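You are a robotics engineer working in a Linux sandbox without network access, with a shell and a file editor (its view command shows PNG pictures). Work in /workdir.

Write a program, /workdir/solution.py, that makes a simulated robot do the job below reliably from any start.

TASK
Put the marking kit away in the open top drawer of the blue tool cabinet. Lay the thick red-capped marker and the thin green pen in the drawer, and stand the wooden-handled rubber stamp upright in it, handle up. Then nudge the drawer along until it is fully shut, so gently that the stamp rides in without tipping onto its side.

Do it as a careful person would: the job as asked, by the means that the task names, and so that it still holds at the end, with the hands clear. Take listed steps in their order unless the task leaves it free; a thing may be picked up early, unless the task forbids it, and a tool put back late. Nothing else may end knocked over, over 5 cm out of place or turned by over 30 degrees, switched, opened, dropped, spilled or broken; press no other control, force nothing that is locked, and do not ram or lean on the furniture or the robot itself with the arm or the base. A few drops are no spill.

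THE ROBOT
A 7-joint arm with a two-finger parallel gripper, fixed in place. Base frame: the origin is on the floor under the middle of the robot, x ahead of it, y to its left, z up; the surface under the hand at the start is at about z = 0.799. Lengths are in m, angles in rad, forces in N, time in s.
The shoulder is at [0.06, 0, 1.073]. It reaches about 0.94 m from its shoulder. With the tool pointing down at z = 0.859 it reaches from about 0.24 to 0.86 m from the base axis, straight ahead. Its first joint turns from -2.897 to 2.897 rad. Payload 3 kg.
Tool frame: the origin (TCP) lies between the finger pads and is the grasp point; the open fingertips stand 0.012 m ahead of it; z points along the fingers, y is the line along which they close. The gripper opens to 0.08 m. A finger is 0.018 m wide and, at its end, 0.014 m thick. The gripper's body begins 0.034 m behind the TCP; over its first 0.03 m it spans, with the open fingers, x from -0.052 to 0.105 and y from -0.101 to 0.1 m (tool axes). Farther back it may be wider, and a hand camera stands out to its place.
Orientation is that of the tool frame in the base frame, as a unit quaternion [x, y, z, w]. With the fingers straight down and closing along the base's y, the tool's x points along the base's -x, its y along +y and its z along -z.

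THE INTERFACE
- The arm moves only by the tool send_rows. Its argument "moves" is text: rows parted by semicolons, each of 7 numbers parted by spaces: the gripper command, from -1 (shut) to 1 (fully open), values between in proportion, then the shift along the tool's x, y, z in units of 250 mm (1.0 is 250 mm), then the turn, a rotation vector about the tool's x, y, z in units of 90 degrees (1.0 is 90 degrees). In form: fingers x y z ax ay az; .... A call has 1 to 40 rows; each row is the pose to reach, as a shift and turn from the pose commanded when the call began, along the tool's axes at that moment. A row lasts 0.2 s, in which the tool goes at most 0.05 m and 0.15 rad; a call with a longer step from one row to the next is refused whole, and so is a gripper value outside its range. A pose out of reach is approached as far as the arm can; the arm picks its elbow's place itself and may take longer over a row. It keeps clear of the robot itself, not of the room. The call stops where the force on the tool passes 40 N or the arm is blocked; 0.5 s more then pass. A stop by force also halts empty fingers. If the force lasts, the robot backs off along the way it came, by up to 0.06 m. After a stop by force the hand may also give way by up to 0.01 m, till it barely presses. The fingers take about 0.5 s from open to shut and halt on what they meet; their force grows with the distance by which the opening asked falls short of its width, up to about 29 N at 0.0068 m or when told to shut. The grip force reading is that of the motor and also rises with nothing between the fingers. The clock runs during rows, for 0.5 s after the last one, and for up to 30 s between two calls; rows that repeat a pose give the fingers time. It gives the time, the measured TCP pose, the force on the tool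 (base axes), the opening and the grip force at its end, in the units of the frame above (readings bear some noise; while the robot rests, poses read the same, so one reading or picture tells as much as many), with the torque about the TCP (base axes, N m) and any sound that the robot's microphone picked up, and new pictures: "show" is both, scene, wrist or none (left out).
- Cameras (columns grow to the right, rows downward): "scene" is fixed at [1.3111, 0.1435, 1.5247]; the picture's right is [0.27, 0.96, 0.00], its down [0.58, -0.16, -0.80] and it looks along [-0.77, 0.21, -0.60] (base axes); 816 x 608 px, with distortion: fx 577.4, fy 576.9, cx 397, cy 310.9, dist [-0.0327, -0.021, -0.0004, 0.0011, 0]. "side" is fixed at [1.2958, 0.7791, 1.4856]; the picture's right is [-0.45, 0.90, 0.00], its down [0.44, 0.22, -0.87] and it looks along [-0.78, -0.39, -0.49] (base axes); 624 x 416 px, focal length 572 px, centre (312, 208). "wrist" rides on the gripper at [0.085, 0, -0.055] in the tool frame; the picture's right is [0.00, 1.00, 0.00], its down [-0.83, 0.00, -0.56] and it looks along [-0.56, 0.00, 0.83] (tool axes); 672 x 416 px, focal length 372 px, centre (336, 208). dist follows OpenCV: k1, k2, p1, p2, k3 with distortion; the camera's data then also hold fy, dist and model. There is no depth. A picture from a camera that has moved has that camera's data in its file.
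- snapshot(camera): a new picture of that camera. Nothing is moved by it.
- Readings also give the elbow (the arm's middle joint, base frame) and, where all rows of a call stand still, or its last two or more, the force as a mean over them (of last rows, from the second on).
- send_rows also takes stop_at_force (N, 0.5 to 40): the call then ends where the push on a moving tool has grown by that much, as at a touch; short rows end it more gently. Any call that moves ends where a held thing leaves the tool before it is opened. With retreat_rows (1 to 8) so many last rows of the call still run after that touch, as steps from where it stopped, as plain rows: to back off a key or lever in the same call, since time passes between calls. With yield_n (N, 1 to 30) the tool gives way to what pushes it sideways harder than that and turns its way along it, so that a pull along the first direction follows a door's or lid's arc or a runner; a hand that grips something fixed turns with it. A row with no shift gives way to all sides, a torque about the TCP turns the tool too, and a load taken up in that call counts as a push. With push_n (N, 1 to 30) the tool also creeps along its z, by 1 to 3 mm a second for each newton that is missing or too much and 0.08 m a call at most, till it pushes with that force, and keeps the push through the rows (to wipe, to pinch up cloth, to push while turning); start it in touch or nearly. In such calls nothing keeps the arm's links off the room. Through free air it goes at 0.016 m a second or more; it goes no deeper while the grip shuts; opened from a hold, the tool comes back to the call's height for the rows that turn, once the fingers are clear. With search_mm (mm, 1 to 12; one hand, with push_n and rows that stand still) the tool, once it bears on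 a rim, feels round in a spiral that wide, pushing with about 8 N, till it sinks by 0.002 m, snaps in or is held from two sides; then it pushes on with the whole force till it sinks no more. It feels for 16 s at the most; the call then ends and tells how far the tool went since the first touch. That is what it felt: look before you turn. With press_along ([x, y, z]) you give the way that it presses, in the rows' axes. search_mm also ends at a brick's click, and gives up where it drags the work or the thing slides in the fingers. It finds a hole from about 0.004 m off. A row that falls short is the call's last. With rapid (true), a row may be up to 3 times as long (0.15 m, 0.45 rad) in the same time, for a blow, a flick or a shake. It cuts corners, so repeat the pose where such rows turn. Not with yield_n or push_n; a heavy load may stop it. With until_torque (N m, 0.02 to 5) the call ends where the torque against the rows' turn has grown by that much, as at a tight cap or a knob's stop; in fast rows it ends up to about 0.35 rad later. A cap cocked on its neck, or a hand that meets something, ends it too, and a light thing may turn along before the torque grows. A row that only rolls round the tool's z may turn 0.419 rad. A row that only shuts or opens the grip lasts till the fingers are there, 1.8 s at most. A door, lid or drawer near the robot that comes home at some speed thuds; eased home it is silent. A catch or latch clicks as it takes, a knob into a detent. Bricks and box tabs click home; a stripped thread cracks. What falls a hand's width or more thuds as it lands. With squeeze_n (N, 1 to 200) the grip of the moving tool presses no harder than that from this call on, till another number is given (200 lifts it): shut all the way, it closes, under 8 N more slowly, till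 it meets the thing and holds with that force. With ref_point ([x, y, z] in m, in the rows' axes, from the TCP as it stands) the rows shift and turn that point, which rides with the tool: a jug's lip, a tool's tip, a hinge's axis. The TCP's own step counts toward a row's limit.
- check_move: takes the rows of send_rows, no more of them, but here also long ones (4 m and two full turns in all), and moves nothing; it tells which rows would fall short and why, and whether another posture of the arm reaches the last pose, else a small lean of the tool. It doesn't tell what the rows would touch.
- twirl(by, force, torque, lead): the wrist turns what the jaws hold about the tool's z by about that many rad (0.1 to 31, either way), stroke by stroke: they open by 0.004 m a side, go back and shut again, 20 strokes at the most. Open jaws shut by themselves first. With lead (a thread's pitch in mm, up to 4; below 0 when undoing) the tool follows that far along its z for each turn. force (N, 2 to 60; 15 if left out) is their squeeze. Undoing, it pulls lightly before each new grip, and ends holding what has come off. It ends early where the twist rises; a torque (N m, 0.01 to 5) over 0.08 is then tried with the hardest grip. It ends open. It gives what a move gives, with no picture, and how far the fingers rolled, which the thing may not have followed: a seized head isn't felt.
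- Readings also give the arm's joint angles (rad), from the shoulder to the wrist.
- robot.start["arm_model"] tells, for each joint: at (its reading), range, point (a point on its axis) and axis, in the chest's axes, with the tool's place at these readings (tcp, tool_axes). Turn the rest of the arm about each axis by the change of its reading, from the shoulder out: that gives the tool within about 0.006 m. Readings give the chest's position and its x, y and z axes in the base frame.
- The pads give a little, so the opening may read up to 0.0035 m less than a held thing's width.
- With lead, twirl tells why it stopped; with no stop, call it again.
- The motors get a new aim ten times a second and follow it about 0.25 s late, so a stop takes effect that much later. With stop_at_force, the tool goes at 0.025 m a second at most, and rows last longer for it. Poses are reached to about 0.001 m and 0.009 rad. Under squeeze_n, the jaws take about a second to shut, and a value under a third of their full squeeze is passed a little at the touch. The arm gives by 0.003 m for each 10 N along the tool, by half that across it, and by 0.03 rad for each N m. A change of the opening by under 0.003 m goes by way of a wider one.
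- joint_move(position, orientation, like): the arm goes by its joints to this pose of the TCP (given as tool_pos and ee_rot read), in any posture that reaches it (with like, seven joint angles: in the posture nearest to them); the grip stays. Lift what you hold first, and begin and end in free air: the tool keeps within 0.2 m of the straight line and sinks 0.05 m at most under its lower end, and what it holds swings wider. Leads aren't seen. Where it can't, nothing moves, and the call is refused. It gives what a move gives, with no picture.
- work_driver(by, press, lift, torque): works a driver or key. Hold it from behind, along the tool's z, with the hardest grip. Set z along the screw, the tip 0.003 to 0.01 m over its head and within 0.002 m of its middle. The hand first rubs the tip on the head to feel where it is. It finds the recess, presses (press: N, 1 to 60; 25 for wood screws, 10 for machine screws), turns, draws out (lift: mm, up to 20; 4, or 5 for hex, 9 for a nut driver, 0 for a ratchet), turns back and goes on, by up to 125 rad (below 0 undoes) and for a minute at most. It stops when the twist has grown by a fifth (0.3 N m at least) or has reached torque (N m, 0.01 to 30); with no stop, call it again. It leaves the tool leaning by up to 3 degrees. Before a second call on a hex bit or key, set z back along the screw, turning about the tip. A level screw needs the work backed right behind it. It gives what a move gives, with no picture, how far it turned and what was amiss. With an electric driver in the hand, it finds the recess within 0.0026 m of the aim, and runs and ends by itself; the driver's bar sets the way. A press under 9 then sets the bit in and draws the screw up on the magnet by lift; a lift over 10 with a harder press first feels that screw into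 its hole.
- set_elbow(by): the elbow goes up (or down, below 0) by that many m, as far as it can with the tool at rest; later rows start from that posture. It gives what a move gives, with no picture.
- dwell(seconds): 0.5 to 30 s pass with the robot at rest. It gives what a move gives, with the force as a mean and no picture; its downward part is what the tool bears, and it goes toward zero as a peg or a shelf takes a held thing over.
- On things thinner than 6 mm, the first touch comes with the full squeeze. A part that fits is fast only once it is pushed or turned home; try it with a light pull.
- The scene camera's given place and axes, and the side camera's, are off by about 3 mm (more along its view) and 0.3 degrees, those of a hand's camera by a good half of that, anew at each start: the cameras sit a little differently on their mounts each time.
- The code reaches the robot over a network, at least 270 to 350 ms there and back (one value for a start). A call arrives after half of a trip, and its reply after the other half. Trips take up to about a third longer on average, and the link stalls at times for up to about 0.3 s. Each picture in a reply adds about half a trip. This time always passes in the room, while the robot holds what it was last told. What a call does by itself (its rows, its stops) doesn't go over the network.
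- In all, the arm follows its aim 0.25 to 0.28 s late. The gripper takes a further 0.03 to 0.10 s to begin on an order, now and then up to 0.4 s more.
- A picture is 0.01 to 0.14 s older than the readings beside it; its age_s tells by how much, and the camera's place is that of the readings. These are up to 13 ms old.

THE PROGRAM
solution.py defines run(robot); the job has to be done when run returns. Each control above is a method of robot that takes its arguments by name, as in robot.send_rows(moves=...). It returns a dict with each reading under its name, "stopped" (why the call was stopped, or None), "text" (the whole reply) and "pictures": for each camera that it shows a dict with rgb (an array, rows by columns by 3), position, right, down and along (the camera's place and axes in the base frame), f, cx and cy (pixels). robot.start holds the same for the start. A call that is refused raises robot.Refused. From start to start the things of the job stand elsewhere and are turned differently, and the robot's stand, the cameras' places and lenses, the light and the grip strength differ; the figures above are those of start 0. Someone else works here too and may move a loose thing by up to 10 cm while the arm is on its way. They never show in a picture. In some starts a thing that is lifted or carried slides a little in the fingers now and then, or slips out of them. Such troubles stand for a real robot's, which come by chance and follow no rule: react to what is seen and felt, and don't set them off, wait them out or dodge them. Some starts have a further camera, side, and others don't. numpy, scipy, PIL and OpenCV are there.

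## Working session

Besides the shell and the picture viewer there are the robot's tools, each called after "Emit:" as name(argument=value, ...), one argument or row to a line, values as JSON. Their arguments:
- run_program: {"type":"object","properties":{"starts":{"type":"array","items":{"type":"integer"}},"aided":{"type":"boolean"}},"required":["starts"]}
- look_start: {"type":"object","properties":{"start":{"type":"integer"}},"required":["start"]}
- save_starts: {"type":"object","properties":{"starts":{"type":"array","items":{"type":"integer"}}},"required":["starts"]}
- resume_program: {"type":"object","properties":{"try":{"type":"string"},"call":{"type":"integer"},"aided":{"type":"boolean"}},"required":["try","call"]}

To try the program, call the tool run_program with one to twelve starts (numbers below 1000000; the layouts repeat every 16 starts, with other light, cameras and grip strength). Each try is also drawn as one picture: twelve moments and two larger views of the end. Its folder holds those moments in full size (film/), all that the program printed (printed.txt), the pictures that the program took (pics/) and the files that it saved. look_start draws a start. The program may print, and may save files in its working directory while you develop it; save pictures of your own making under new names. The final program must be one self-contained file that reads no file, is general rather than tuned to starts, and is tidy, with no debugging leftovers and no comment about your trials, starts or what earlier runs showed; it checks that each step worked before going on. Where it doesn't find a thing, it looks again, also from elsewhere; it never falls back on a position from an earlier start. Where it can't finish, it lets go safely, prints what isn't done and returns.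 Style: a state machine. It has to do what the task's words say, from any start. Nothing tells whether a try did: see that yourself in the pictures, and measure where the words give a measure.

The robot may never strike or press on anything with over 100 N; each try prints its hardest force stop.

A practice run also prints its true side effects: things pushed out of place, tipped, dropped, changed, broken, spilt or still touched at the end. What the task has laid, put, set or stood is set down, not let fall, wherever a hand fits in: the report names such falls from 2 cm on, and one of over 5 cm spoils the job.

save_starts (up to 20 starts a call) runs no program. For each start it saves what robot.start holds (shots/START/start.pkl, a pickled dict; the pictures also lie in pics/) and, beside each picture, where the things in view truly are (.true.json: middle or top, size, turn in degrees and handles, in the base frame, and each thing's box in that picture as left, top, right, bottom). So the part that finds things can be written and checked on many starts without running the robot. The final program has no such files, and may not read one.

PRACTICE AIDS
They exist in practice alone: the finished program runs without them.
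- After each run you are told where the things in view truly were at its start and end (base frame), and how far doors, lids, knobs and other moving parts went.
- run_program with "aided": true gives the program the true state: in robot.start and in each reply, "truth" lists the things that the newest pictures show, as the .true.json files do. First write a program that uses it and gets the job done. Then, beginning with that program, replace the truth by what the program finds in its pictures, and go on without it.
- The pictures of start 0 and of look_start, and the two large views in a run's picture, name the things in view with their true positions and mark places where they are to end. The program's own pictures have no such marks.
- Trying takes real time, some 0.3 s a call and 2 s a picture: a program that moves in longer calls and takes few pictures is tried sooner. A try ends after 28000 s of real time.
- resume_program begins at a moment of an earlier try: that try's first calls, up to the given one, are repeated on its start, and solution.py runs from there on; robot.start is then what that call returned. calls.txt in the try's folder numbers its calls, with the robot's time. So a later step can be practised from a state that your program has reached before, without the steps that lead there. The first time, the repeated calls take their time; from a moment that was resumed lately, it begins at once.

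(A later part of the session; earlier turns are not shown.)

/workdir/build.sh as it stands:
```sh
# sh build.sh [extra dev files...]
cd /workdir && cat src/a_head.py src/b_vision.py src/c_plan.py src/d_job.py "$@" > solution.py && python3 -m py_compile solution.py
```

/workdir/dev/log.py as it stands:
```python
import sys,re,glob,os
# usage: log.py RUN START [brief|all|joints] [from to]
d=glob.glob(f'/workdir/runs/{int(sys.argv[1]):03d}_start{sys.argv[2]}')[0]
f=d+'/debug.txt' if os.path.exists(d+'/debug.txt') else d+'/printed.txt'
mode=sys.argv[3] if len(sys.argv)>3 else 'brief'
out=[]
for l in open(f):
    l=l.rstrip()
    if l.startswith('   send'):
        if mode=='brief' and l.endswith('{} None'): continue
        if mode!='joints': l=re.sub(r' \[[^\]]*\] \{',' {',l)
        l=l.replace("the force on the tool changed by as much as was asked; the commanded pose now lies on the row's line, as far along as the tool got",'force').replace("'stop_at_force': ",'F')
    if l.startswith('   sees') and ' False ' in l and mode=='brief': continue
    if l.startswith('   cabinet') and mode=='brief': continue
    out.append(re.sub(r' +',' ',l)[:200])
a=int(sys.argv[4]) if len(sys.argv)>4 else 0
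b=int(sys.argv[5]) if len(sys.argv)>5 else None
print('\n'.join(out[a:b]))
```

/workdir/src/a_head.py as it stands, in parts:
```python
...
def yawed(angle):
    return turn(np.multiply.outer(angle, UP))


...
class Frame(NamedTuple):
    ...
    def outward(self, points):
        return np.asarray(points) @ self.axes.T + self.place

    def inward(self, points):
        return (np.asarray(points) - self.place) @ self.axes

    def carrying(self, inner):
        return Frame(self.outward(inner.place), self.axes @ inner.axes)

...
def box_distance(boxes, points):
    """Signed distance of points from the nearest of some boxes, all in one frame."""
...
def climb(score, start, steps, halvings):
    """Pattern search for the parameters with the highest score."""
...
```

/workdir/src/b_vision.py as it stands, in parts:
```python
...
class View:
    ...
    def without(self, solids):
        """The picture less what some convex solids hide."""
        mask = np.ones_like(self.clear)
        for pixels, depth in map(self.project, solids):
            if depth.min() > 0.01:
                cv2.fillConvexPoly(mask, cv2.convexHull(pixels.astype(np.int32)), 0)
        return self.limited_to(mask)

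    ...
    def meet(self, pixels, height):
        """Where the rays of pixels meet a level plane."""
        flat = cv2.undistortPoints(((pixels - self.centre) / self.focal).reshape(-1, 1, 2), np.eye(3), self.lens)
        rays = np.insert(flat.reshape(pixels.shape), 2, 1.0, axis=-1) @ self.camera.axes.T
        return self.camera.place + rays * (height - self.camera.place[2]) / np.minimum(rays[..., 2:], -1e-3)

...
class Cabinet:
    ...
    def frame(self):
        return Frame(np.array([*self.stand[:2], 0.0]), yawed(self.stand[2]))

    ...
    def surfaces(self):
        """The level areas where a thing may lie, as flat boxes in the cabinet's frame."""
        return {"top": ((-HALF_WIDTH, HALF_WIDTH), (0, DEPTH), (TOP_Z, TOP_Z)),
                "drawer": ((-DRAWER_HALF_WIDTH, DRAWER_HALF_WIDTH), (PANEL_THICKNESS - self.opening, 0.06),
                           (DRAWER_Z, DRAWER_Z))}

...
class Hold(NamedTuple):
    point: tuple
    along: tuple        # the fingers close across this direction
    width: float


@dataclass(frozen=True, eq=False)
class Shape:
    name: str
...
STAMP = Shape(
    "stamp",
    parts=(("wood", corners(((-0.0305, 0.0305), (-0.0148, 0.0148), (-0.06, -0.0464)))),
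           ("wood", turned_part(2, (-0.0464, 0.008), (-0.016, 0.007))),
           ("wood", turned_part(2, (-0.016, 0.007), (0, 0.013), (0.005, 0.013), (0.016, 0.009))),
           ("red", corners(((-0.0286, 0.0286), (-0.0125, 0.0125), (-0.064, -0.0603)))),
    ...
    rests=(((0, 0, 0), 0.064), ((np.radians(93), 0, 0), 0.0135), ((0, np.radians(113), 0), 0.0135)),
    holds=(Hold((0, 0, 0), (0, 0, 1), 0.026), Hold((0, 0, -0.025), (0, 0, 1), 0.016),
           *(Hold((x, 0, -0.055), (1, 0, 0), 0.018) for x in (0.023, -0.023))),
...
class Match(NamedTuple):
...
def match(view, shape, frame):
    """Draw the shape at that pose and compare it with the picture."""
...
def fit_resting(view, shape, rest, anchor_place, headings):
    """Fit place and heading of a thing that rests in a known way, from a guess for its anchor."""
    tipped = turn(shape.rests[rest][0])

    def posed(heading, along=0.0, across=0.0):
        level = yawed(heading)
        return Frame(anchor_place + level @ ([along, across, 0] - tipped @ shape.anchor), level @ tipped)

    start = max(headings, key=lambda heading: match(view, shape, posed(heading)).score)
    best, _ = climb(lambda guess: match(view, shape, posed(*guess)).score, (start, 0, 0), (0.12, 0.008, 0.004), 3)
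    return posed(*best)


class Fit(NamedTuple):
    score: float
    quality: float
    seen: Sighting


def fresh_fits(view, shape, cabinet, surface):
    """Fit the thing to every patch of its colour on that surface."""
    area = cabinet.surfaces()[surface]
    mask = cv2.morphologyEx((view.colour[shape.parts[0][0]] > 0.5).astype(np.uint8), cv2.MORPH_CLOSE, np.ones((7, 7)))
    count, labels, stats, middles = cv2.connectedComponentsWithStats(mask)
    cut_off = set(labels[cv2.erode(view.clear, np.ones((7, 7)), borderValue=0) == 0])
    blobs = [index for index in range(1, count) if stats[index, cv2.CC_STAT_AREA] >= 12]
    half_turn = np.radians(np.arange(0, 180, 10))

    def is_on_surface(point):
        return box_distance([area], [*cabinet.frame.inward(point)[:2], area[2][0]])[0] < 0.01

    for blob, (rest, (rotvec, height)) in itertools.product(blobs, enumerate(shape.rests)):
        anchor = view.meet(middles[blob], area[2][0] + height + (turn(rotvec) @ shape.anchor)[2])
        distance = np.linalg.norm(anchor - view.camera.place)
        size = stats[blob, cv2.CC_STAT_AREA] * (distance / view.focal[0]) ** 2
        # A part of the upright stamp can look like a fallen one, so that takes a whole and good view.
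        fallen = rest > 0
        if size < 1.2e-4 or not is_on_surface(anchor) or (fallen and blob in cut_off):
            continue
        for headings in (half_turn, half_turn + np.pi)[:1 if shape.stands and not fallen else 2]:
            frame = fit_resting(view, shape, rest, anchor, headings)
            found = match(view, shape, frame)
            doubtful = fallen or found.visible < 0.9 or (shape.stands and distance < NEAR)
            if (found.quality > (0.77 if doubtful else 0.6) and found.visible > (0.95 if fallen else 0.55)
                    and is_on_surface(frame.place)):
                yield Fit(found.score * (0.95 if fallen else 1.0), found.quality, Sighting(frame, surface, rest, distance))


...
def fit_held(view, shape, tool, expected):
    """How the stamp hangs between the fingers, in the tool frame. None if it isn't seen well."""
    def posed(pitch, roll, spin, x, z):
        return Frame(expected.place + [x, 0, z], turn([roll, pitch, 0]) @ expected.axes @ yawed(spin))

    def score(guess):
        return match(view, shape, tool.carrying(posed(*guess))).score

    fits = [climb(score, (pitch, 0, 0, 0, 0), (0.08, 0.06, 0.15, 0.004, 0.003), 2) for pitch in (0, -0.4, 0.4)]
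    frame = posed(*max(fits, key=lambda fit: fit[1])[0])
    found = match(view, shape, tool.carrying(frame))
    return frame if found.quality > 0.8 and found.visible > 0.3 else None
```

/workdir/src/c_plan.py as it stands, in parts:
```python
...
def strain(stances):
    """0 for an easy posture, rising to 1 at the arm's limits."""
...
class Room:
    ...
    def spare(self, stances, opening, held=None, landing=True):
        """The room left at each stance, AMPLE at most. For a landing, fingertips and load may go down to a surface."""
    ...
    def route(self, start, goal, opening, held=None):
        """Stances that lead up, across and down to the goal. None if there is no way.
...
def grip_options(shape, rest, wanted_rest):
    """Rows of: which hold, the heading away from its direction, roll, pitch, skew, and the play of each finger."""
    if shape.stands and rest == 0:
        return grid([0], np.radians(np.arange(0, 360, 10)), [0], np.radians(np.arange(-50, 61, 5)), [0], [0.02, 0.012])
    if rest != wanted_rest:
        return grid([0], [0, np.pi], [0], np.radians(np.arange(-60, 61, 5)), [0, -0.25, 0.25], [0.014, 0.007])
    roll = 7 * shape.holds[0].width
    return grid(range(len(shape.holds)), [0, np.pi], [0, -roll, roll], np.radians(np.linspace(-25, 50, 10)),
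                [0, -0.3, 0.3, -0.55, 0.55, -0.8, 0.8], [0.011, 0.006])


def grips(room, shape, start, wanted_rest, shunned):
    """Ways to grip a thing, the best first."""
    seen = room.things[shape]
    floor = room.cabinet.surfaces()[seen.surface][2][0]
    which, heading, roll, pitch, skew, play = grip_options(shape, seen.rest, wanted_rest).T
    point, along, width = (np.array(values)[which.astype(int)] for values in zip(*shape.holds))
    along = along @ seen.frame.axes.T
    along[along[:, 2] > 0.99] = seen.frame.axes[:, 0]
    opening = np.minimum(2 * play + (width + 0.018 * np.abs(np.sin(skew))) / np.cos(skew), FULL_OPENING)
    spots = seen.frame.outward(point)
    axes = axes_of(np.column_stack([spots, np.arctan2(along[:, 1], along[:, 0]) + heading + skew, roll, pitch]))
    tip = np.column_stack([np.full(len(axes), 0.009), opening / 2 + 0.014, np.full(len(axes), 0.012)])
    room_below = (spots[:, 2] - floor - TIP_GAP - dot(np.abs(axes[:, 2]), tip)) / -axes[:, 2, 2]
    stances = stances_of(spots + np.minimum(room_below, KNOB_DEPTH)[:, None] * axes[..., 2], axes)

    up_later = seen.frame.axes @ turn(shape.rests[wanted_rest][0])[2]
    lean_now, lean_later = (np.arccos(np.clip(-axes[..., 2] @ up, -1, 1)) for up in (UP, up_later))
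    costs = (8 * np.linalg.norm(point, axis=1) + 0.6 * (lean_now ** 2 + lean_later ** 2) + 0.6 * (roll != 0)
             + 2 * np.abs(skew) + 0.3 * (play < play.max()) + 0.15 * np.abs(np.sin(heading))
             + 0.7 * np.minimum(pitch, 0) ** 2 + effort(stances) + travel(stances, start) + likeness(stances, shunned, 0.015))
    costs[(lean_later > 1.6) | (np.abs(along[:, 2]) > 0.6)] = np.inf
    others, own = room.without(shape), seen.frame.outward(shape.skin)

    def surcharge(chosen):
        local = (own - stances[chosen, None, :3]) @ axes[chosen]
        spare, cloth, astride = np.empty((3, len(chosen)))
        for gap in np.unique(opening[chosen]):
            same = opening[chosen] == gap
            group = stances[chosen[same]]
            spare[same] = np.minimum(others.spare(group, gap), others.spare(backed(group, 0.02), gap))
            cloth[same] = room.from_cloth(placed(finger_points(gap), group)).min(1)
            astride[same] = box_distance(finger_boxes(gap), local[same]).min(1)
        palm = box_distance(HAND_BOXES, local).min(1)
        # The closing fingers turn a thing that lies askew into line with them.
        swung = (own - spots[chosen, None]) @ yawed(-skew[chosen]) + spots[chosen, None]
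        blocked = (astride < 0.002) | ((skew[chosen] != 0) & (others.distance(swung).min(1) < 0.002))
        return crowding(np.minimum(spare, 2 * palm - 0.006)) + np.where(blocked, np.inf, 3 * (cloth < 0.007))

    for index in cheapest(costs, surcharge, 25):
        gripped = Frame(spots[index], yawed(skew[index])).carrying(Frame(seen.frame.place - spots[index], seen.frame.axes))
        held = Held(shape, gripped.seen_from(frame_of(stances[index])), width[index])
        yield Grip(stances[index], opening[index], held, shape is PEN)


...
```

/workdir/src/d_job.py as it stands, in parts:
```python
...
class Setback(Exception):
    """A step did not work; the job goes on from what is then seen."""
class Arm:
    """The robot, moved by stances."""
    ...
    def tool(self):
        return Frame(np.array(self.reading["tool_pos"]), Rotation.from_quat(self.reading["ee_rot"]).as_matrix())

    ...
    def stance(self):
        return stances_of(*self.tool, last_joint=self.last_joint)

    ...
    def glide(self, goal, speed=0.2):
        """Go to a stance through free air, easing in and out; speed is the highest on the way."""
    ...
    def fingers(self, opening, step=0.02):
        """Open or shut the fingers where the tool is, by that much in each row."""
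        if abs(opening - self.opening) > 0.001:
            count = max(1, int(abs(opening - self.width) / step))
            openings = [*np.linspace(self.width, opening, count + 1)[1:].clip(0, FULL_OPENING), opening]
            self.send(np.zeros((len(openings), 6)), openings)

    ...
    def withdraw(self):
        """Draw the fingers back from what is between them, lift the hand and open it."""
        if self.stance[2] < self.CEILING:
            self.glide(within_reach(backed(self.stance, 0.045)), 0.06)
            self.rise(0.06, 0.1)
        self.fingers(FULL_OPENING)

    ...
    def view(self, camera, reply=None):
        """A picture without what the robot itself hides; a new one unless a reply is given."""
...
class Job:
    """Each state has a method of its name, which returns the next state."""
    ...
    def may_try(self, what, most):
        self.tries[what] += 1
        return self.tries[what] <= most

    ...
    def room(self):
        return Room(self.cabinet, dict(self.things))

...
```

View /workdir/dev/o.jpg

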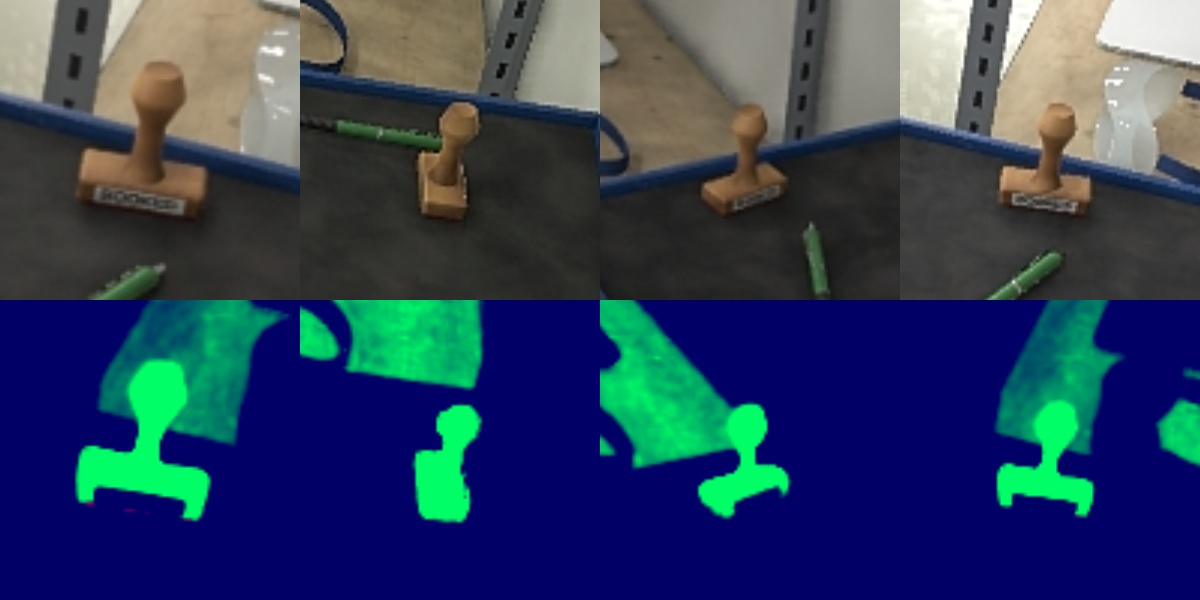

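```bash
cd /workdir && python3 - <<'E'
p='src/b_vision.py'; s=open(p).read()
old=s[s.index('def fresh_fits('):s.index('    for blob, (rest, (rotvec, height))')]
new='''def fresh_fits(view, shape, cabinet, surface):
    """Fit the thing to every patch of its colour on that surface."""
    area = cabinet.surfaces()[surface]

    def is_on_surface(point):
        return box_distance([area], [*cabinet.frame.inward(point)[:2], area[2][0]])[0] < 0.01

    mask = (view.colour[shape.parts[0][0]] > 0.5).astype(np.uint8)
    if not mask.any():
        return
    behind = view.meet(np.argwhere(mask)[:, ::-1], area[2][0])
    mask[mask > 0] = box_distance([area], cabinet.frame.inward(behind)) < 0.002
    count, labels, stats, middles = cv2.connectedComponentsWithStats(cv2.morphologyEx(mask, cv2.MORPH_CLOSE, np.ones((7, 7))))
    cut_off = set(labels[cv2.erode(view.clear, np.ones((7, 7)), borderValue=0) == 0])
    blobs = [index for index in range(1, count) if stats[index, cv2.CC_STAT_AREA] >= 12]
    half_turn = np.radians(np.arange(0, 180, 10))
'''
s=s.replace(old,new)
open(p,'w').write(s)
E
(OMP_NUM_THREADS=1 python3 dev/t_vision.py $(seq 0 15) 31 100 > /tmp/a.txt & OMP_NUM_THREADS=1 python3 dev/t_vision.py $(seq 101 118) > /tmp/b.txt; wait; cat /tmp/a.txt /tmp/b.txt | sed 's/\[.*open[^|]*//')
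```

```text
  0 || scene m17q89 p27q93 s17q96 || wrist m-- p-- s-- || side m9q85 p12q97 s9q94
  1 || scene m4q86 p7q95 s5q96 || wrist m-- p-- s-- || side m3q85 p3q88 s4q93
  2 || scene m4q93 p8q91 s4q92 || wrist m2q97 p4q96 s-- || side m4q93 p6q92 s5q97
  3 || scene m2q97 p4q87 s4/88dq73 || wrist m-- p1q96 s2q97 || side m6q90 p47/171dq76 s6q90
  4 || scene m7q90 p6q90 s5q89 || wrist m1q98 p4q85 s1q100 || side m5q89 p3q93 s3q88
  5 || scene m1q94 p2q84 s1q96 || wrist m1q93 p-- s2q92 || side m6q90 p4q82 s8q93
  6 || scene m4q96 p4q88 s1q98 || wrist m-- p-- s-- || side m6q90 p5q90 s3q91
  7 || scene m3q85 p7q89 s4/46dq69 || wrist m2q93 p2q95 s-- || side m7q87 p2q84 s13q79
  8 || scene m20q92 p17q84 s21q91 || wrist m-- p2q96 s4/-24dq85 || side m11q91 p17q85 s13/37dq80
  9 || scene m10q85 p5q91 s12q90 || wrist m-- p-- s-- || side m6q93 p5q86 s6q97
 10 || scene m10q94 p10q97 s10/17dq88 || wrist m-- p4q91 s-- || side m3q93 p6q93 s4q94
 11 || scene m3q80 p4q79 s4q95 || wrist m0q94 p2q94 s-- || side m1q86 p4q87 s2q95
 12 || scene m2q86 p3q89 s2q84 || wrist m-- p3q97 s-- || side m3q95 p3q85 s1q99
 13 || scene m7q85 p9q98 s9q75 || wrist m3q96 p3q92 s-- || side m4q93 p5q95 s4/-18dq73
 14 || scene m7q95 p8q94 s6q95 || wrist m-- p3q88 s-- || side m3q94 p4q93 s4q93
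 15 || scene m7q89 p9q87 s7q93 || wrist m2q98 p3q98 s-- || side m3q88 p6q73 s8q95
 31 || scene m9q92 p14q89 s10q97 || wrist m3q92 p-- s-- || side m3q88 p5q85 s2q97
100 || scene m10q88 p10q92 s11q84 || wrist m-- p3q85 s5q98 || side m5q93 p2q85 s3q86
101 || scene m5q89 p5q82 s5q92 || wrist m-- p-- s-- || side m4q95 p6q93 s5q93
102 || scene m7q93 p6q87 s7q98 || wrist m-- p-- s-- || side m3q83 p4q86 s6q91
103 || scene m5q96 p10q92 s4q89 || wrist m4q92 p0q90 s-- || side m6q91 p3q67 s8q87
104 || scene m5q91 p8q91 s8q87 || wrist m-- p0q97 s-- || side m5q91 p7q81 s4q85
105 || scene m2q86 p4q92 s1q86 || wrist m-- p4q86 s-- || side m4q79 p3q92 s4q96
106 || scene m8q92 p10q97 s9q93 || wrist m-- p-- s-- || side m6q85 p9q92 s10q92
107 || scene m11q92 p15q91 s9q97 || wrist m1q91 p1q94 s-- || side m2q85 p4q89 s1q98
108 || scene m5q92 p4q94 s2q88 || wrist m-- p0q98 s-- || side m11q89 p11q95 s21/-74dq71
109 || scene m4q89 p4q98 s6q80 || wrist m2q98 p1q91 s-- || side m5q90 p1q92 s2q80
110 || scene m9q92 p11q97 s9q94 || wrist m-- p-- s-- || side m7q91 p9q90 s6q95
111 || scene m12q88 p10q88 s12q90 || wrist m-- p-- s-- || side m6q97 p6q96 s5q91
112 || scene m5q92 p6q93 s5q98 || wrist m-- p4q83 s7q84 || side m3q93 p2q99 s3q99
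113 || scene m9q90 p10q97 s7q95 || wrist m-- p5q96 s-- || side m-- p4q98 s5q91
114 || scene m8q86 p8q94 s8q97 || wrist m-- p-- s-- || side m4q89 p1q88 s5q92
115 || scene m2q95 p3q88 s6/43dq83 || wrist m-- p-- s-- || side m3q92 p1q91 s0q96
116 || scene m6q89 p1q87 s9q82 || wrist m-- p-- s-- || side m6q90 p7q88 s6/13dq84
117 || scene m4q93 p1q88 s6q93 || wrist m-- p-- s-- || side m8q90 p9q94 s9q90
118 || scene m4q91 p4q96 s4q97 || wrist m-- p-- s-- || side m8q91 p9q89 s9q98
```

```bash
cd /workdir && python3 - <<'E'
p='src/b_vision.py'; s=open(p).read()
old=s[s.index('    start = max(headings, key'):s.index('class Fit(')]
new='''    def score(guess):
        return match(view, shape, posed(*guess)).score

    best = (headings[0], 0, 0)
    for halvings in (1, 3):
        heading, *shift = best
        starts = [(other, *(yawed(heading - other)[:2, :2] @ shift)) for other in (heading, *headings)]
        best, _ = climb(score, max(starts, key=score), (0.12, 0.008, 0.004), halvings)
    return posed(*best)


'''
s=s.replace(old,new)
open(p,'w').write(s)
E
time (OMP_NUM_THREADS=1 python3 dev/t_vision.py 3 7 8 10 > /tmp/a.txt & OMP_NUM_THREADS=1 python3 dev/t_vision.py 13 108 115 116 > /tmp/b.txt; wait; cat /tmp/a.txt /tmp/b.txt | sed 's/\[.*open[^|]*//')
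```

```text
  3 || scene m2q97 p5q88 s4q92 || wrist m-- p1q96 s2q97 || side m6q90 p47/171dq76 s6q91
  7 || scene m3q85 p7q89 s2q78 || wrist m2q93 p2q95 s-- || side m7q87 p2q84 s13q79
  8 || scene m20q92 p17q84 s21q91 || wrist m-- p2q96 s1q92 || side m11q91 p17q85 s13q87
 10 || scene m10q94 p10q97 s13q91 || wrist m-- p4q91 s-- || side m3q93 p6q93 s4q94
 13 || scene m7q85 p9q98 s9q75 || wrist m3q96 p3q92 s-- || side m4q93 p5q95 s4q77
108 || scene m5q92 p4q94 s2q88 || wrist m-- p0q98 s-- || side m11q89 p11q95 s18q88
115 || scene m2q95 p3q88 s2q94 || wrist m-- p-- s-- || side m3q92 p1q91 s0q96
116 || scene m6q89 p1q87 s11q82 || wrist m-- p-- s-- || side m6q90 p7q88 s7q85
real	0m7.500s
user	0m14.031s
sys	0m0.433s
```

```bash
cd /workdir && cat > dev/tail_drop.py <<'E'


# ---- DEV ONLY: let the stamp fall once, to practise standing it up
_set_down = Job.do_set_down
def _drop(self):
    if self.held.shape is STAMP and self.move.destination.surface == "drawer" and self.may_try("devdrop", 1):
        rng = np.random.default_rng(int(abs(self.arm.robot.start["tool_pos"][0]) * 1e4))
        for _ in range(300):
            p = self.cabinet.frame.outward([rng.uniform(-.22, .22), rng.uniform(-.26, -.09), 0.93])
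            g = self.arm.stance.copy(); g[:3] = p; g[3] += rng.uniform(-1, 1); g[5] += rng.choice([-1, 1]) * rng.uniform(.7, .95)
            if strain(g[None])[0] < 1 and self.room.spare(g[None], .06, self.held, False)[0] > .01:
                r = self.room.route(self.arm.stance, g, self.held.width, self.held)
                if r:
                    for s in r: self.arm.glide(s)
                    self.arm.fingers(.06)
                    raise Setback("DEV DROP")
    return _set_down(self)
Job.do_set_down = _drop
E
sh build.sh dev/debug_tail.py dev/tail_drop.py
```

```text
(no output)
```

Emit:
run_program(
  starts=[100,101,103,104,107,109],
  aided=true,
)

```text
start 100: the program ran to its end; ended at 325 s after 141 calls; force stops 0; side effects: none; picture: runs/010_start100/film.png
truly, at the start (base frame, m): marker pen middle [0.745, 0.213, 0.969], turned -119.0 degrees; top tool cabinet drawer inside top [0.53, -0.177, 0.799], turned -45.0 degrees; pen middle [0.624, 0.152, 0.965], turned -67.0 degrees; rubber stamp middle [0.537, 0.239, 0.999], turned 56.0 degrees; top tool cabinet drawer middle [0.459, -0.248, 0.841], slid to 0.36 (shut 0.0, open 0.375)
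truly, at the end (base frame, m): marker pen middle [0.835, -0.022, 0.807], turned -98.0 degrees; pen middle [0.794, 0.015, 0.803], turned -124.0 degrees; top tool cabinet drawer middle [0.713, 0.006, 0.841], slid to -0.0 (shut 0.0, open 0.375); lab beaker middle [0.903, -0.129, 1.007], turned 45.0 degrees; polishing cloth middle [0.813, 0.063, 0.961]; measuring jug middle [0.997, -0.007, 1.032], turned 45.0 degrees
truly, parts that move: top tool cabinet drawer slides from 0 (shut) to 375 (open) mm: 360 at the start, -0 to 360 on the way, -0 at the end; second tool cabinet drawer slides from 0 (shut) to 375 (open) mm: 0 at the start, 0 to 0 on the way, 0 at the end
carry: the move was stopped in row 11: the held thing left the tool; t
set_down: DEV DROP
The kit is put away and the drawer is shut.

start 101: the program ran to its end; ended at 459 s after 210 calls; force stops 0; side effects: none; picture: runs/010_start101/film.png
truly, at the start (base frame, m): marker pen middle [0.784, 0.445, 0.969], turned 36.0 degrees; top tool cabinet drawer inside top [0.636, 0.141, 0.799], turned -45.0 degrees; pen middle [0.69, 0.563, 0.965], turned -117.0 degrees; rubber stamp middle [0.692, 0.386, 0.999], turned -35.0 degrees; top tool cabinet drawer middle [0.565, 0.07, 0.841], slid to 0.36 (shut 0.0, open 0.375)
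truly, at the end (base frame, m): marker pen middle [0.786, 0.502, 0.808], turned -62.0 degrees; pen middle [0.974, 0.267, 0.803], turned -135.0 degrees; rubber stamp middle [0.87, 0.373, 0.838], turned 45.0 degrees; top tool cabinet drawer middle [0.82, 0.324, 0.841], slid to -0.0 (shut 0.0, open 0.375); polishing cloth middle [0.92, 0.381, 0.961]; lab beaker middle [1.025, 0.121, 1.007], turned 45.0 degrees; measuring jug middle [1.103, 0.311, 1.032], turned 45.0 degrees; second tool cabinet drawer middle [0.82, 0.324, 0.694], slid to 0.0 (shut 0.0, open 0.375)
truly, parts that move: top tool cabinet drawer slides from 0 (shut) to 375 (open) mm: 360 at the start, -0 to 360 on the way, -0 at the end; second tool cabinet drawer slides from 0 (shut) to 375 (open) mm: 0 at the start, 0 to 0 on the way, 0 at the end; third tool cabinet drawer slides from 0 (shut) to 375 (open) mm: 0 at the start, 0 to 0 on the way, 0 at the end
carry: the move was stopped in row 15: the held thing left the tool; t
carry: the move was stopped in row 11: the held thing left the tool; t
carry: the move was stopped in row 25: the held thing left the tool; t
set_down: DEV DROP
carry: the move was stopped in row 16: the held thing left the tool; t
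The kit is put away and the drawer is shut.

start 103: the program ran to its end; ended at 333 s after 142 calls; force stops 0; side effects: none; picture: runs/010_start103/film.png
truly, at the start (base frame, m): marker pen middle [0.778, -0.269, 0.969], turned -76.0 degrees; top tool cabinet drawer inside top [0.349, -0.5, 0.799], turned -90.0 degrees; pen middle [0.584, -0.237, 0.965], turned -2.0 degrees; rubber stamp middle [0.898, -0.222, 0.999], turned -109.0 degrees; top tool cabinet drawer middle [0.249, -0.5, 0.841], slid to 0.36 (shut 0.0, open 0.375)
truly, at the end (base frame, m): marker pen middle [0.651, -0.649, 0.808], turned -120.0 degrees; pen middle [0.686, -0.418, 0.803], turned 30.0 degrees; rubber stamp middle [0.645, -0.339, 0.838], turned 19.0 degrees; top tool cabinet drawer middle [0.609, -0.5, 0.841], slid to -0.0 (shut 0.0, open 0.375); polishing cloth middle [0.72, -0.531, 0.961]; lab beaker middle [0.64, -0.73, 1.007], turned 0.0 degrees; measuring jug middle [0.8, -0.71, 1.032], turned 0.0 degrees; second tool cabinet drawer middle [0.609, -0.5, 0.694], slid to 0.0 (shut 0.0, open 0.375)
truly, parts that move: top tool cabinet drawer slides from 0 (shut) to 375 (open) mm: 360 at the start, -0 to 360 on the way, -0 at the end; second tool cabinet drawer slides from 0 (shut) to 375 (open) mm: 0 at the start, 0 to 0 on the way, 0 at the end; third tool cabinet drawer slides from 0 (shut) to 375 (open) mm: 0 at the start, 0 to 0 on the way, 0 at the end
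set_down: DEV DROP
The kit is put away and the drawer is shut.

start 104: the program ran to its end; ended at 324 s after 142 calls; force stops 0; side effects: none; picture: runs/010_start104/film.png
truly, at the start (base frame, m): marker pen middle [0.346, 0.604, 0.969], turned -163.0 degrees; top tool cabinet drawer inside top [0.5, 0.249, 0.799], turned 0.0 degrees; pen middle [0.252, 0.551, 0.965], turned 94.0 degrees; rubber stamp middle [0.323, 0.785, 0.999], turned -2.0 degrees; top tool cabinet drawer middle [0.5, 0.149, 0.841], slid to 0.36 (shut 0.0, open 0.375); parts bin middle [-0.33, 0.59, 1.293], turned 0.0 degrees
truly, at the end (base frame, m): marker pen middle [0.651, 0.578, 0.808], turned -90.0 degrees; pen middle [0.561, 0.576, 0.804], turned 90.0 degrees; rubber stamp middle [0.349, 0.578, 0.838], turned -90.0 degrees; top tool cabinet drawer middle [0.5, 0.509, 0.841], slid to -0.0 (shut 0.0, open 0.375); polishing cloth middle [0.53, 0.62, 0.961]; lab beaker middle [0.73, 0.536, 1.007], turned 90.0 degrees; measuring jug middle [0.71, 0.7, 1.032], turned 90.0 degrees; second tool cabinet drawer middle [0.5, 0.509, 0.694], slid to 0.0 (shut 0.0, open 0.375)
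truly, parts that move: top tool cabinet drawer slides from 0 (shut) to 375 (open) mm: 360 at the start, -0 to 360 on the way, -0 at the end; second tool cabinet drawer slides from 0 (shut) to 375 (open) mm: 0 at the start, 0 to 0 on the way, 0 at the end; third tool cabinet drawer slides from 0 (shut) to 375 (open) mm: 0 at the start, 0 to 0 on the way, 0 at the end
grip: the pen is not where it was
set_down: DEV DROP
The kit is put away and the drawer is shut.

start 107: the program ran to its end; ended at 346 s after 151 calls; force stops 0; side effects: none; picture: runs/010_start107/film.png
truly, at the start (base frame, m): marker pen middle [0.63, 0.385, 0.969], turned 57.0 degrees; top tool cabinet drawer inside top [0.636, 0.07, 0.799], turned -45.0 degrees; pen middle [0.624, 0.467, 0.965], turned 59.0 degrees; rubber stamp middle [0.816, 0.401, 0.999], turned 142.0 degrees; top tool cabinet drawer middle [0.565, -0.001, 0.841], slid to 0.36 (shut 0.0, open 0.375)
truly, at the end (base frame, m): marker pen middle [0.978, 0.195, 0.808], turned 45.0 degrees; rubber stamp middle [0.847, 0.323, 0.838], turned 40.0 degrees; top tool cabinet drawer middle [0.82, 0.254, 0.841], slid to -0.0 (shut 0.0, open 0.375); lab beaker middle [0.953, 0.122, 1.007], turned 45.0 degrees; polishing cloth middle [0.92, 0.31, 0.961]; measuring jug middle [1.103, 0.24, 1.032], turned 45.0 degrees; second tool cabinet drawer middle [0.82, 0.254, 0.694], slid to 0.0 (shut 0.0, open 0.375)
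truly, parts that move: top tool cabinet drawer slides from 0 (shut) to 375 (open) mm: 360 at the start, -0 to 360 on the way, -0 at the end; second tool cabinet drawer slides from 0 (shut) to 375 (open) mm: 0 at the start, 0 to 0 on the way, 0 at the end; third tool cabinet drawer slides from 0 (shut) to 375 (open) mm: 0 at the start, 0 to 0 on the way, 0 at the end
set_down: DEV DROP
grip: the stamp is not where it was
The kit is put away and the drawer is shut.

start 109: the program ran to its end; ended at 475 s after 201 calls; force stops 0; side effects: none; picture: runs/010_start109/film.png
truly, at the start (base frame, m): marker pen middle [0.527, -0.429, 0.969], turned -158.0 degrees; top tool cabinet drawer inside top [0.299, -0.55, 0.799], turned -90.0 degrees; pen middle [0.549, -0.315, 0.965], turned 158.0 degrees; rubber stamp middle [0.852, -0.258, 0.999], turned -38.0 degrees; top tool cabinet drawer middle [0.199, -0.55, 0.841], slid to 0.36 (shut 0.0, open 0.375)
truly, at the end (base frame, m): marker pen middle [0.625, -0.701, 0.808], turned -180.0 degrees; pen middle [0.656, -0.39, 0.803], turned 175.0 degrees; rubber stamp middle [0.627, -0.52, 0.838], turned -180.0 degrees; top tool cabinet drawer middle [0.559, -0.55, 0.841], slid to -0.0 (shut 0.0, open 0.375); polishing cloth middle [0.67, -0.581, 0.961]; lab beaker middle [0.56, -0.844, 1.007], turned 0.0 degrees; measuring jug middle [0.75, -0.76, 1.032], turned 0.0 degrees; second tool cabinet drawer middle [0.559, -0.55, 0.694], slid to 0.0 (shut 0.0, open 0.375)
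truly, parts that move: top tool cabinet drawer slides from 0 (shut) to 375 (open) mm: 360 at the start, -0 to 360 on the way, -0 at the end; second tool cabinet drawer slides from 0 (shut) to 375 (open) mm: 0 at the start, 0 to 0 on the way, 0 at the end; third tool cabinet drawer slides from 0 (shut) to 375 (open) mm: 0 at the start, 0 to 0 on the way, 0 at the end
carry: the move was stopped in row 6: the held thing left the tool; th
set_down: DEV DROP
grip: the stamp is not where it was
The kit is put away and the drawer is shut.
```

```bash
cd /workdir && for s in 100 101 103 104 107 109; do echo "== $s"; python3 dev/log.py 10 $s | sed -n '/DEV DROP/,/^NUDGE/p' | grep -v "sees marker\|sees pen\|^CHOOSE\|F5} None\|F10\|^RECOVER" | cut -c1-150; done
```

```text
== 100
PRINT set_down: DEV DROP
SEARCH #96 marker
 sees stamp True drawer 0 [ 0.6702 -0.3073 0.863 ] 11 0.25 [0.99 1. ] err 3mm tilt 0
APPROACH #102 stamp>drawer0
 sees stamp True drawer 0 [ 0.669 -0.3065 0.863 ] 11 0.2 [0.94 1. ] err 3mm tilt 0
GRIP #107 stamp>drawer0
 grip [ 0.669 -0.306 0.86 -0.16 -0. 0. ] 0.066 [ 0. 0. -0.003]
 sees stamp True drawer 0 [ 0.669 -0.3065 0.863 ] 11 0.16 [0.98 1. ] err 3mm tilt 0
 sees stamp True drawer 0 [ 0.669 -0.3065 0.863 ] 11 0.13 [0.98 0.98] err 3mm tilt 0
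 send #114 241.3 10 [0.6682, -0.3067, 0.8596] [0.2, -1.0, 0.4] 0.066 0.0 {F3} None
CARRY #116 stamp>drawer0
SET_DOWN #119 stamp>drawer0
 held fit (array([-0.003 , 0. , 0.0007]), array([-0.02, 0.04, 0. ]), array([0.99, 0.77])) [0.97 0.77]
 send #121 259.0 29 [0.4638, -0.1642, 0.8598] [0.4, 0.4, 0.4] 0.0252 31.1 {F3} stopped in row 19: force
 sees stamp True drawer 0 [ 0.4649 -0.1642 0.863 ] 47 0.21 [0.99 1. ] err 2mm tilt 0
INSPECT #126
 sees stamp True drawer 0 [ 0.4606 -0.1628 0.863 ] 45 0.34 [0.97 1. ] err 5mm tilt 0
NUDGE #130
== 101
PRINT set_down: DEV DROP
 sees stamp True drawer 0 [0.4647 0.1423 0.863 ] 99 0.3 [0.99 1. ] err 2mm tilt 0
APPROACH #146 stamp>drawer0
 sees stamp True drawer 0 [0.4642 0.1422 0.863 ] 100 0.2 [0.99 1. ] err 3mm tilt 0
GRIP #151 stamp>drawer0
 grip [ 0.464 0.141 0.86 1.222 -0. 0.436] 0.066 [-0. 0. -0.003]
 sees stamp True drawer 0 [0.4647 0.1423 0.863 ] 100 0.16 [0.99 1. ] err 2mm tilt 0
 sees stamp True drawer 0 [0.4647 0.1423 0.863 ] 99 0.13 [0.99 1. ] err 2mm tilt 0
 send #159 333.7 12 [0.4624, 0.1417, 0.8601] [0.1, -0.5, -0.2] 0.0659 0.1 {F3} None
CARRY #161 stamp>drawer0
 send #162 344.0 17 [0.6039, 0.1209, 0.8814] [0.0, -0.7, 0.3] 0.0 34.1 {} stopped in row 16: the held thing left the tool; the commanded pose is now t
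PRINT carry: the move was stopped in row 16: the held thing left the tool; the commanded pose is now the measured one
 sees stamp True drawer 0 [0.5678 0.1201 0.863 ] 62 0.24 [1. 1.] err 3mm tilt 0
APPROACH #169 stamp>drawer0
 sees stamp True drawer 0 [0.5675 0.118 0.863 ] 62 0.2 [0.99 1. ] err 3mm tilt 0
GRIP #174 stamp>drawer0
 grip [ 0.567 0.118 0.86 1.077 -0. 0.087] 0.066 [-0. 0. -0.003]
 sees stamp True drawer 0 [0.5679 0.1177 0.863 ] 61 0.16 [0.99 1. ] err 2mm tilt 0
 sees stamp True drawer 0 [0.5679 0.1177 0.863 ] 62 0.13 [0.98 0.97] err 2mm tilt 0
 send #182 378.2 9 [0.5673, 0.1178, 0.8598] [-0.6, -0.5, 0.3] 0.0659 0.0 {F3} None
CARRY #184 stamp>drawer0
SET_DOWN #186 stamp>drawer0
 held fit (array([ 0.002 , 0. , -0.0007]), array([-0.02, -0.04, -0. ]), array([0.98, 0.77])) [0.98 0.78]
 send #188 392.8 30 [0.6129, 0.1196, 0.86] [-0.2, -0.4, -0.6] 0.0251 42.1 {F3} stopped in row 19: force
 sees stamp True drawer 0 [0.6131 0.1198 0.863 ] 44 0.21 [0.99 1. ] err 2mm tilt 0
INSPECT #193
 sees stamp True drawer 0 [0.6113 0.1201 0.863 ] 45 0.47 [1. 1.] err 4mm tilt 0
NUDGE #197
== 103
PRINT set_down: DEV DROP
 sees stamp True drawer 1 [ 0.2825 -0.3092 0.8125] -107 0.31 [0.91 1. ] err 1mm tilt 92
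APPROACH #73 stamp>drawer1
 sees stamp True drawer 1 [ 0.2825 -0.3092 0.8125] -107 0.18 [0.95 1. ] err 1mm tilt 92
GRIP #78 stamp>drawer1
 grip [ 0.328 -0.347 0.813 1.276 -0. -0.145] 0.03 [-0.022 0.055 0.004]
 sees stamp True drawer 1 [ 0.2827 -0.3087 0.8125] -108 0.15 [0.93 0.88] err 1mm tilt 92
 sees stamp True drawer 1 [ 0.2827 -0.3087 0.8125] -108 0.15 [0.86 0.59] err 1mm tilt 92
 send #85 188.1 12 [0.3291, -0.3465, 0.8132] [0.4, 0.2, 0.4] 0.0295 0.0 {F3} None
CARRY #87 stamp>drawer1
SET_DOWN #90 stamp>drawer1
 send #91 204.8 29 [0.2954, -0.5574, 0.8128] [1.3, 0.4, -0.3] 0.0163 39.5 {F3} stopped in row 20: force
 sees stamp True drawer 1 [ 0.3173 -0.5031 0.8125] 179 0.19 [0.95 1. ] err 2mm tilt 92
APPROACH #96 stamp>drawer0
 sees stamp True drawer 1 [ 0.3163 -0.5015 0.8125] -179 0.19 [0.93 1. ] err 2mm tilt 92
GRIP #101 stamp>drawer0
 grip [ 0.316 -0.501 0.813 -1.56 -0. -0.175] 0.054 [-0. -0. 0.001]
 sees stamp True drawer 1 [ 0.3168 -0.502 0.8125] 180 0.16 [0.94 1. ] err 1mm tilt 92
 sees stamp True drawer 1 [ 0.3168 -0.502 0.8125] 180 0.16 [0.96 0.64] err 1mm tilt 92
 send #109 240.7 9 [0.3164, -0.5014, 0.8145] [0.0, -1.6, -0.5] 0.0542 0.2 {F3} None
CARRY #111 stamp>drawer0
SET_DOWN #114 stamp>drawer0
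 held fit (array([0.004, 0. , 0. ]), array([-0.33, 0.24, -0.03]), array([0.99, 0.43])) [0.99 0.31]
CARRY #115 stamp>drawer0
SET_DOWN #117 stamp>drawer0
 held fit None [0.7 0.43]
 send #119 264.2 29 [0.2879, -0.3263, 0.8671] [0.1, -0.4, 0.7] 0.025 41.9 {F3} stopped in row 12: force
 send #120 265.8 19 [0.2879, -0.3265, 0.867] [0.1, 0.1, 1.0] 0.025 42.2 {F6} stopped in row 4: force
 sees stamp True drawer 0 [ 0.2825 -0.338 0.863 ] 19 0.22 [0.96 1. ] err 3mm tilt 0
INSPECT #125
 sees stamp True drawer 0 [ 0.2833 -0.3404 0.863 ] 19 0.5 [0.96 1. ] err 2mm tilt 0
NUDGE #129
== 104
PRINT set_down: DEV DROP
 sees stamp NONE
SEARCH #90 stamp
 sees stamp True drawer 1 [0.5033 0.1802 0.8125] 95 0.76 [0.84 1. ] err 4mm tilt 92
SEARCH #96 stamp
 sees stamp True drawer 1 [0.5056 0.1794 0.8125] 96 0.3 [0.97 1. ] err 1mm tilt 92
APPROACH #101 stamp>drawer0
 sees stamp True drawer 1 [0.5041 0.1792 0.8125] 96 0.19 [0.96 1. ] err 3mm tilt 92
GRIP #106 stamp>drawer0
 grip [ 0.505 0.179 0.814 3.241 -0. -0.262] 0.054 [-0. -0. 0.001]
 sees stamp True drawer 1 [0.5037 0.1787 0.8125] 95 0.16 [0.96 1. ] err 3mm tilt 92
 sees stamp True drawer 1 [0.5037 0.1787 0.8125] 95 0.16 [0.92 0.77] err 3mm tilt 92
 send #113 222.9 11 [0.5052, 0.18, 0.8139] [-0.9, 0.1, 0.3] 0.0542 0.0 {F3} None
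CARRY #115 stamp>drawer0
SET_DOWN #119 stamp>drawer0
 held fit (array([0., 0., 0.]), array([ 0.1 , -0.09, -0.06]), array([1. , 0.31])) [1. 0.34]
 send #121 255.9 29 [0.3521, 0.2183, 0.8616] [0.1, 0.9, 0.9] 0.0258 25.0 {F3} stopped in row 21: force
 sees stamp True drawer 0 [0.3491 0.2173 0.863 ] -90 0.21 [0.97 1. ] err 1mm tilt 0
INSPECT #126
 sees stamp True drawer 0 [0.3502 0.2183 0.863 ] -92 0.5 [0.97 1. ] err 1mm tilt 0
NUDGE #129
== 107
PRINT set_down: DEV DROP
 sees stamp NONE
SEARCH #74 stamp
SEARCH #81 stamp
 sees stamp True drawer 1 [0.518 0.1059 0.8125] 83 0.24 [0.97 1. ] err 3mm tilt 92
APPROACH #86 stamp>drawer0
 sees stamp True drawer 1 [0.5169 0.1091 0.8125] 83 0.18 [0.93 1. ] err 4mm tilt 92
GRIP #91 stamp>drawer0
 grip [ 0.519 0.109 0.815 -0.13 -0. 0.785] 0.04 [0. 0. 0.003]
 sees stamp NONE
PRINT grip: the stamp is not where it was
 sees stamp True drawer 1 [0.4608 0.0676 0.8125] 73 0.26 [0.93 1. ] err 3mm tilt 92
APPROACH #104 stamp>drawer0
 sees stamp True drawer 1 [0.4613 0.069 0.8125] 74 0.18 [0.94 1. ] err 3mm tilt 92
GRIP #109 stamp>drawer0
 grip [ 0.464 0.069 0.815 -0.024 -0. 0.785] 0.059 [ 0. -0. 0.003]
 sees stamp True drawer 1 [0.4611 0.0686 0.8125] 73 0.14 [0.94 1. ] err 3mm tilt 92
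 sees stamp True drawer 1 [0.4611 0.0686 0.8125] 73 0.11 [0.95 1. ] err 3mm tilt 92
 send #117 238.8 10 [0.4643, 0.0688, 0.8155] [0.6, -0.4, -0.2] 0.0591 0.0 {F3} None
CARRY #119 stamp>drawer0
SET_DOWN #123 stamp>drawer0
 held fit (array([ 0. , 0. , -0.0023]), array([-0.25, -0.09, 0.16]), array([0.82, 0.91])) [0.56 0.94]
CARRY #124 stamp>drawer0
SET_DOWN #127 stamp>drawer0
 held fit (array([0. , 0. , 0.0015]), array([-0. , -0.02, -0. ]), array([0.84, 0.92])) [0.83 0.91]
 send #129 275.2 29 [0.5914, 0.0669, 0.864] [-0.3, -0.2, -0.8] 0.0247 31.5 {F3} stopped in row 19: force
 sees stamp True drawer 0 [0.5908 0.0682 0.863 ] -135 0.3 [0.83 0.47] err 1mm tilt 0
INSPECT #134
 sees stamp True drawer 0 [0.5904 0.0672 0.863 ] -140 0.47 [0.99 1. ] err 2mm tilt 0
NUDGE #138
== 109
PRINT set_down: DEV DROP
SEARCH #105 stamp
 sees stamp True drawer 1 [ 0.2646 -0.4127 0.8125] 90 0.24 [0.96 1. ] err 2mm tilt 92
APPROACH #111 stamp>drawer1
 sees stamp True drawer 1 [ 0.2651 -0.4137 0.8125] 90 0.17 [0.95 1. ] err 1mm tilt 92
GRIP #115 stamp>drawer1
 grip [ 0.211 -0.438 0.82 -1.571 0.182 0.291] 0.04 [0.023 0.055 0.004]
 sees stamp True drawer 1 [ 0.2651 -0.4137 0.8125] 90 0.13 [0.93 1. ] err 1mm tilt 92
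 sees stamp True drawer 1 [ 0.2656 -0.4137 0.8125] 90 0.1 [0.92 1. ] err 1mm tilt 92
 send #122 280.1 11 [0.2115, -0.4385, 0.8197] [0.3, -0.6, -0.9] 0.0394 0.2 {F3} None
CARRY #124 stamp>drawer1
SET_DOWN #127 stamp>drawer1
 send #128 298.4 29 [0.2414, -0.498, 0.8276] [-0.1, 0.2, 1.4] 0.0166 24.1 {F3} stopped in row 13: force
 send #129 300.2 20 [0.2415, -0.4981, 0.8269] [-0.3, 1.0, 0.4] 0.0166 23.6 {F6} stopped in row 4: force
 sees stamp True drawer 1 [ 0.2682 -0.5502 0.8125] 3 0.19 [0.95 1. ] err 1mm tilt 92
APPROACH #134 stamp>drawer0
 sees stamp True drawer 1 [ 0.2692 -0.5496 0.8125] 3 0.18 [0.94 1. ] err 1mm tilt 92
GRIP #139 stamp>drawer0
 grip [ 0.269 -0.552 0.815 -1.51 -0. 0.698] 0.054 [ 0. -0. 0.003]
 sees stamp NONE
PRINT grip: the stamp is not where it was
 sees stamp True drawer 1 [ 0.2069 -0.513 0.8125] 7 0.26 [0.94 1. ] err 1mm tilt 92
APPROACH #150 stamp>drawer0
 sees stamp True drawer 1 [ 0.2069 -0.513 0.8125] 7 0.18 [0.9 1. ] err 1mm tilt 92
GRIP #155 stamp>drawer0
 grip [ 0.207 -0.515 0.815 -1.445 -0. 0.785] 0.054 [0. 0. 0.003]
 sees stamp True drawer 1 [ 0.2069 -0.513 0.8125] 7 0.14 [0.93 1. ] err 1mm tilt 92
 sees stamp True drawer 1 [ 0.2068 -0.5125 0.8125] 7 0.11 [0.92 1. ] err 1mm tilt 92
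 send #165 363.1 10 [0.2075, -0.5152, 0.8152] [0.8, -0.2, 0.7] 0.0535 0.0 {F3} None
CARRY #167 stamp>drawer0
SET_DOWN #171 stamp>drawer0
 held fit (array([ 0. , 0. , -0.0023]), array([-0.08, -0.1 , -0.05]), array([0.84, 0.91])) [0.75 0.93]
 send #173 396.0 29 [0.2646, -0.5245, 0.8654] [-0.2, -0.4, -0.1] 0.0248 28.2 {F3} stopped in row 18: force
SEARCH #178 stamp
 sees stamp True drawer 0 [ 0.2649 -0.5195 0.863 ] 1 0.24 [0.98 1. ] err 2mm tilt 0
INSPECT #184
 sees stamp True drawer 0 [ 0.2649 -0.518 0.863 ] 0 0.47 [0.99 1. ] err 3mm tilt 0
NUDGE #188
```

```bash
cd /workdir && python3 - <<'E'
p='src/b_vision.py'; s=open(p).read()
s=s.replace('''    width: float


@dataclass''','''    width: float
    aligns: bool = True     # whether the closing fingers turn a thing that lies askew into line with them


@dataclass''')
s=s.replace("holds=(Hold((0, 0, 0), (0, 0, 1), 0.026), ","holds=(Hold((0, 0, 0), (0, 0, 1), 0.026, aligns=False), ")
s=s.replace('''in the tool frame. None if it isn't seen well."""''','''in the tool frame. None unless it is clearly not as expected."""''')
s=s.replace('''    found = match(view, shape, tool.carrying(frame))
    return frame if found.quality > 0.8 and found.visible > 0.3 else None''','''    found, before = (match(view, shape, tool.carrying(pose)) for pose in (frame, expected))
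    return frame if found.quality > max(0.78, before.quality + 0.08) and found.visible > 0.3 else None''')
open(p,'w').write(s)
p='src/c_plan.py'; s=open(p).read()
s=s.replace("point, along, width = (np.array(values)","point, along, width, aligns = (np.array(values)")
s=s.replace('''        # The closing fingers turn a thing that lies askew into line with them.
        swung = (own - spots[chosen, None]) @ yawed(-skew[chosen]) + spots[chosen, None]
        blocked = (astride < 0.002) | ((skew[chosen] != 0) &''','''        swung = (own - spots[chosen, None]) @ yawed(-swivel[chosen]) + spots[chosen, None]
        blocked = (astride < 0.002) | ((swivel[chosen] != 0) &''')
s=s.replace("others, own = room.without(shape), seen.frame.outward(shape.skin)","others, own, swivel = room.without(shape), seen.frame.outward(shape.skin), skew * aligns")
s=s.replace("Frame(spots[index], yawed(skew[index]))","Frame(spots[index], yawed(swivel[index]))")
s=s.replace("[0, -0.25, 0.25], [0.014, 0.007])","[0, -0.25, 0.25, -0.5, 0.5], [0.014, 0.007])")
open(p,'w').write(s)
E
export OMP_NUM_THREADS=1; (timeout 560 python3 dev/mc.py moved 0 96 > /tmp/a.txt & timeout 560 sh -c 'python3 dev/mc.py rodfall 0 32; python3 dev/mc.py stands 0 32' > /tmp/b.txt; wait; cat /tmp/a.txt /tmp/b.txt | cut -c1-220)
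```

```text
6 pen [-0.31  0.33] dir -93 r0.87 m>d0(0,0 @[ 0.15 -0.17] h1.01) FAIL pen 1s
16 pen [-0.32  0.29] dir -96 r0.75 m>d0(-17,-17 @[ 0.15 -0.14] h1.13) FAIL pen 5s
22 stamp [-0.2   0.38] dir 179 r0.93 m>d0(0,0 @[ 0.15 -0.17] h1.01) p>d0(-17,-17 @[-0.18 -0.17] h1.01) FAIL stamp 0s
86 stamp [-0.18  0.4 ] dir -173 r0.96 m>d0(0,0 @[ 0.15 -0.17] h1.01) p>d0(-17,-17 @[-0.18 -0.17] h1.01) FAIL stamp 0s
moved 92 of 96
0 pen [-0.14 -0.32] dir 6 r0.37 FAIL pen 4s
3 pen [-0.16 -0.04] dir -150 r0.60 FAIL pen 7s
8 pen [-0.08 -0.3 ] dir 172 r0.37 FAIL pen 5s
10 pen [-0.21 -0.06] dir 50 r0.47 FAIL pen 5s
12 pen [ 0.27 -0.27] dir 110 r0.83 FAIL pen 2s
13 pen [ 0.21 -0.04] dir -176 r0.83 FAIL pen 2s
22 pen [ 0.06 -0.32] dir 172 r0.50 FAIL pen 7s
25 pen [ 0.17 -0.29] dir -165 r0.55 m>d0(0,0 @[ 0.15 -0.14] h0.84) m>d0(0,0 @[ 0.15 -0.14] h0.84) m>d0(0,0 @[ 0.15 -0.14] h0.84) m>d0(0,0 @[ 0.15 -0.14] h0.84) m>d0(0,0 @[ 0.15 -0.14] h0.84) m>d0(0,0 @[ 0.15 -0.14] h0.84
27 marker [-0.11 -0.3 ] dir 161 r0.39 FAIL marker 5s
28 pen [-0.1  -0.04] dir -21 r0.55 FAIL pen 7s
rodfall 22 of 32
3 stamp [-0.25 -0.25] dir -72 r0.37 FAIL stamp 1s
stands 31 of 32
```

```bash
cd /workdir && cat > dev/tail_leave.py <<'E'


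# ---- DEV ONLY: stop at once, to read the report on a thing left where it fell
def run(robot):
    arm = Arm(robot); arm.opening = 0.0
    arm.fingers(0.04); arm.withdraw(); robot.dwell(seconds=2)
E
sh build.sh dev/tail_leave.py; sed -n 15,19p runs/007_start27/calls.txt
```

```text
15 28.5 s send_rows
16 29.8 s send_rows
17 35.2 s send_rows
18 37.4 s send_rows
19 39.7 s send_rows
```

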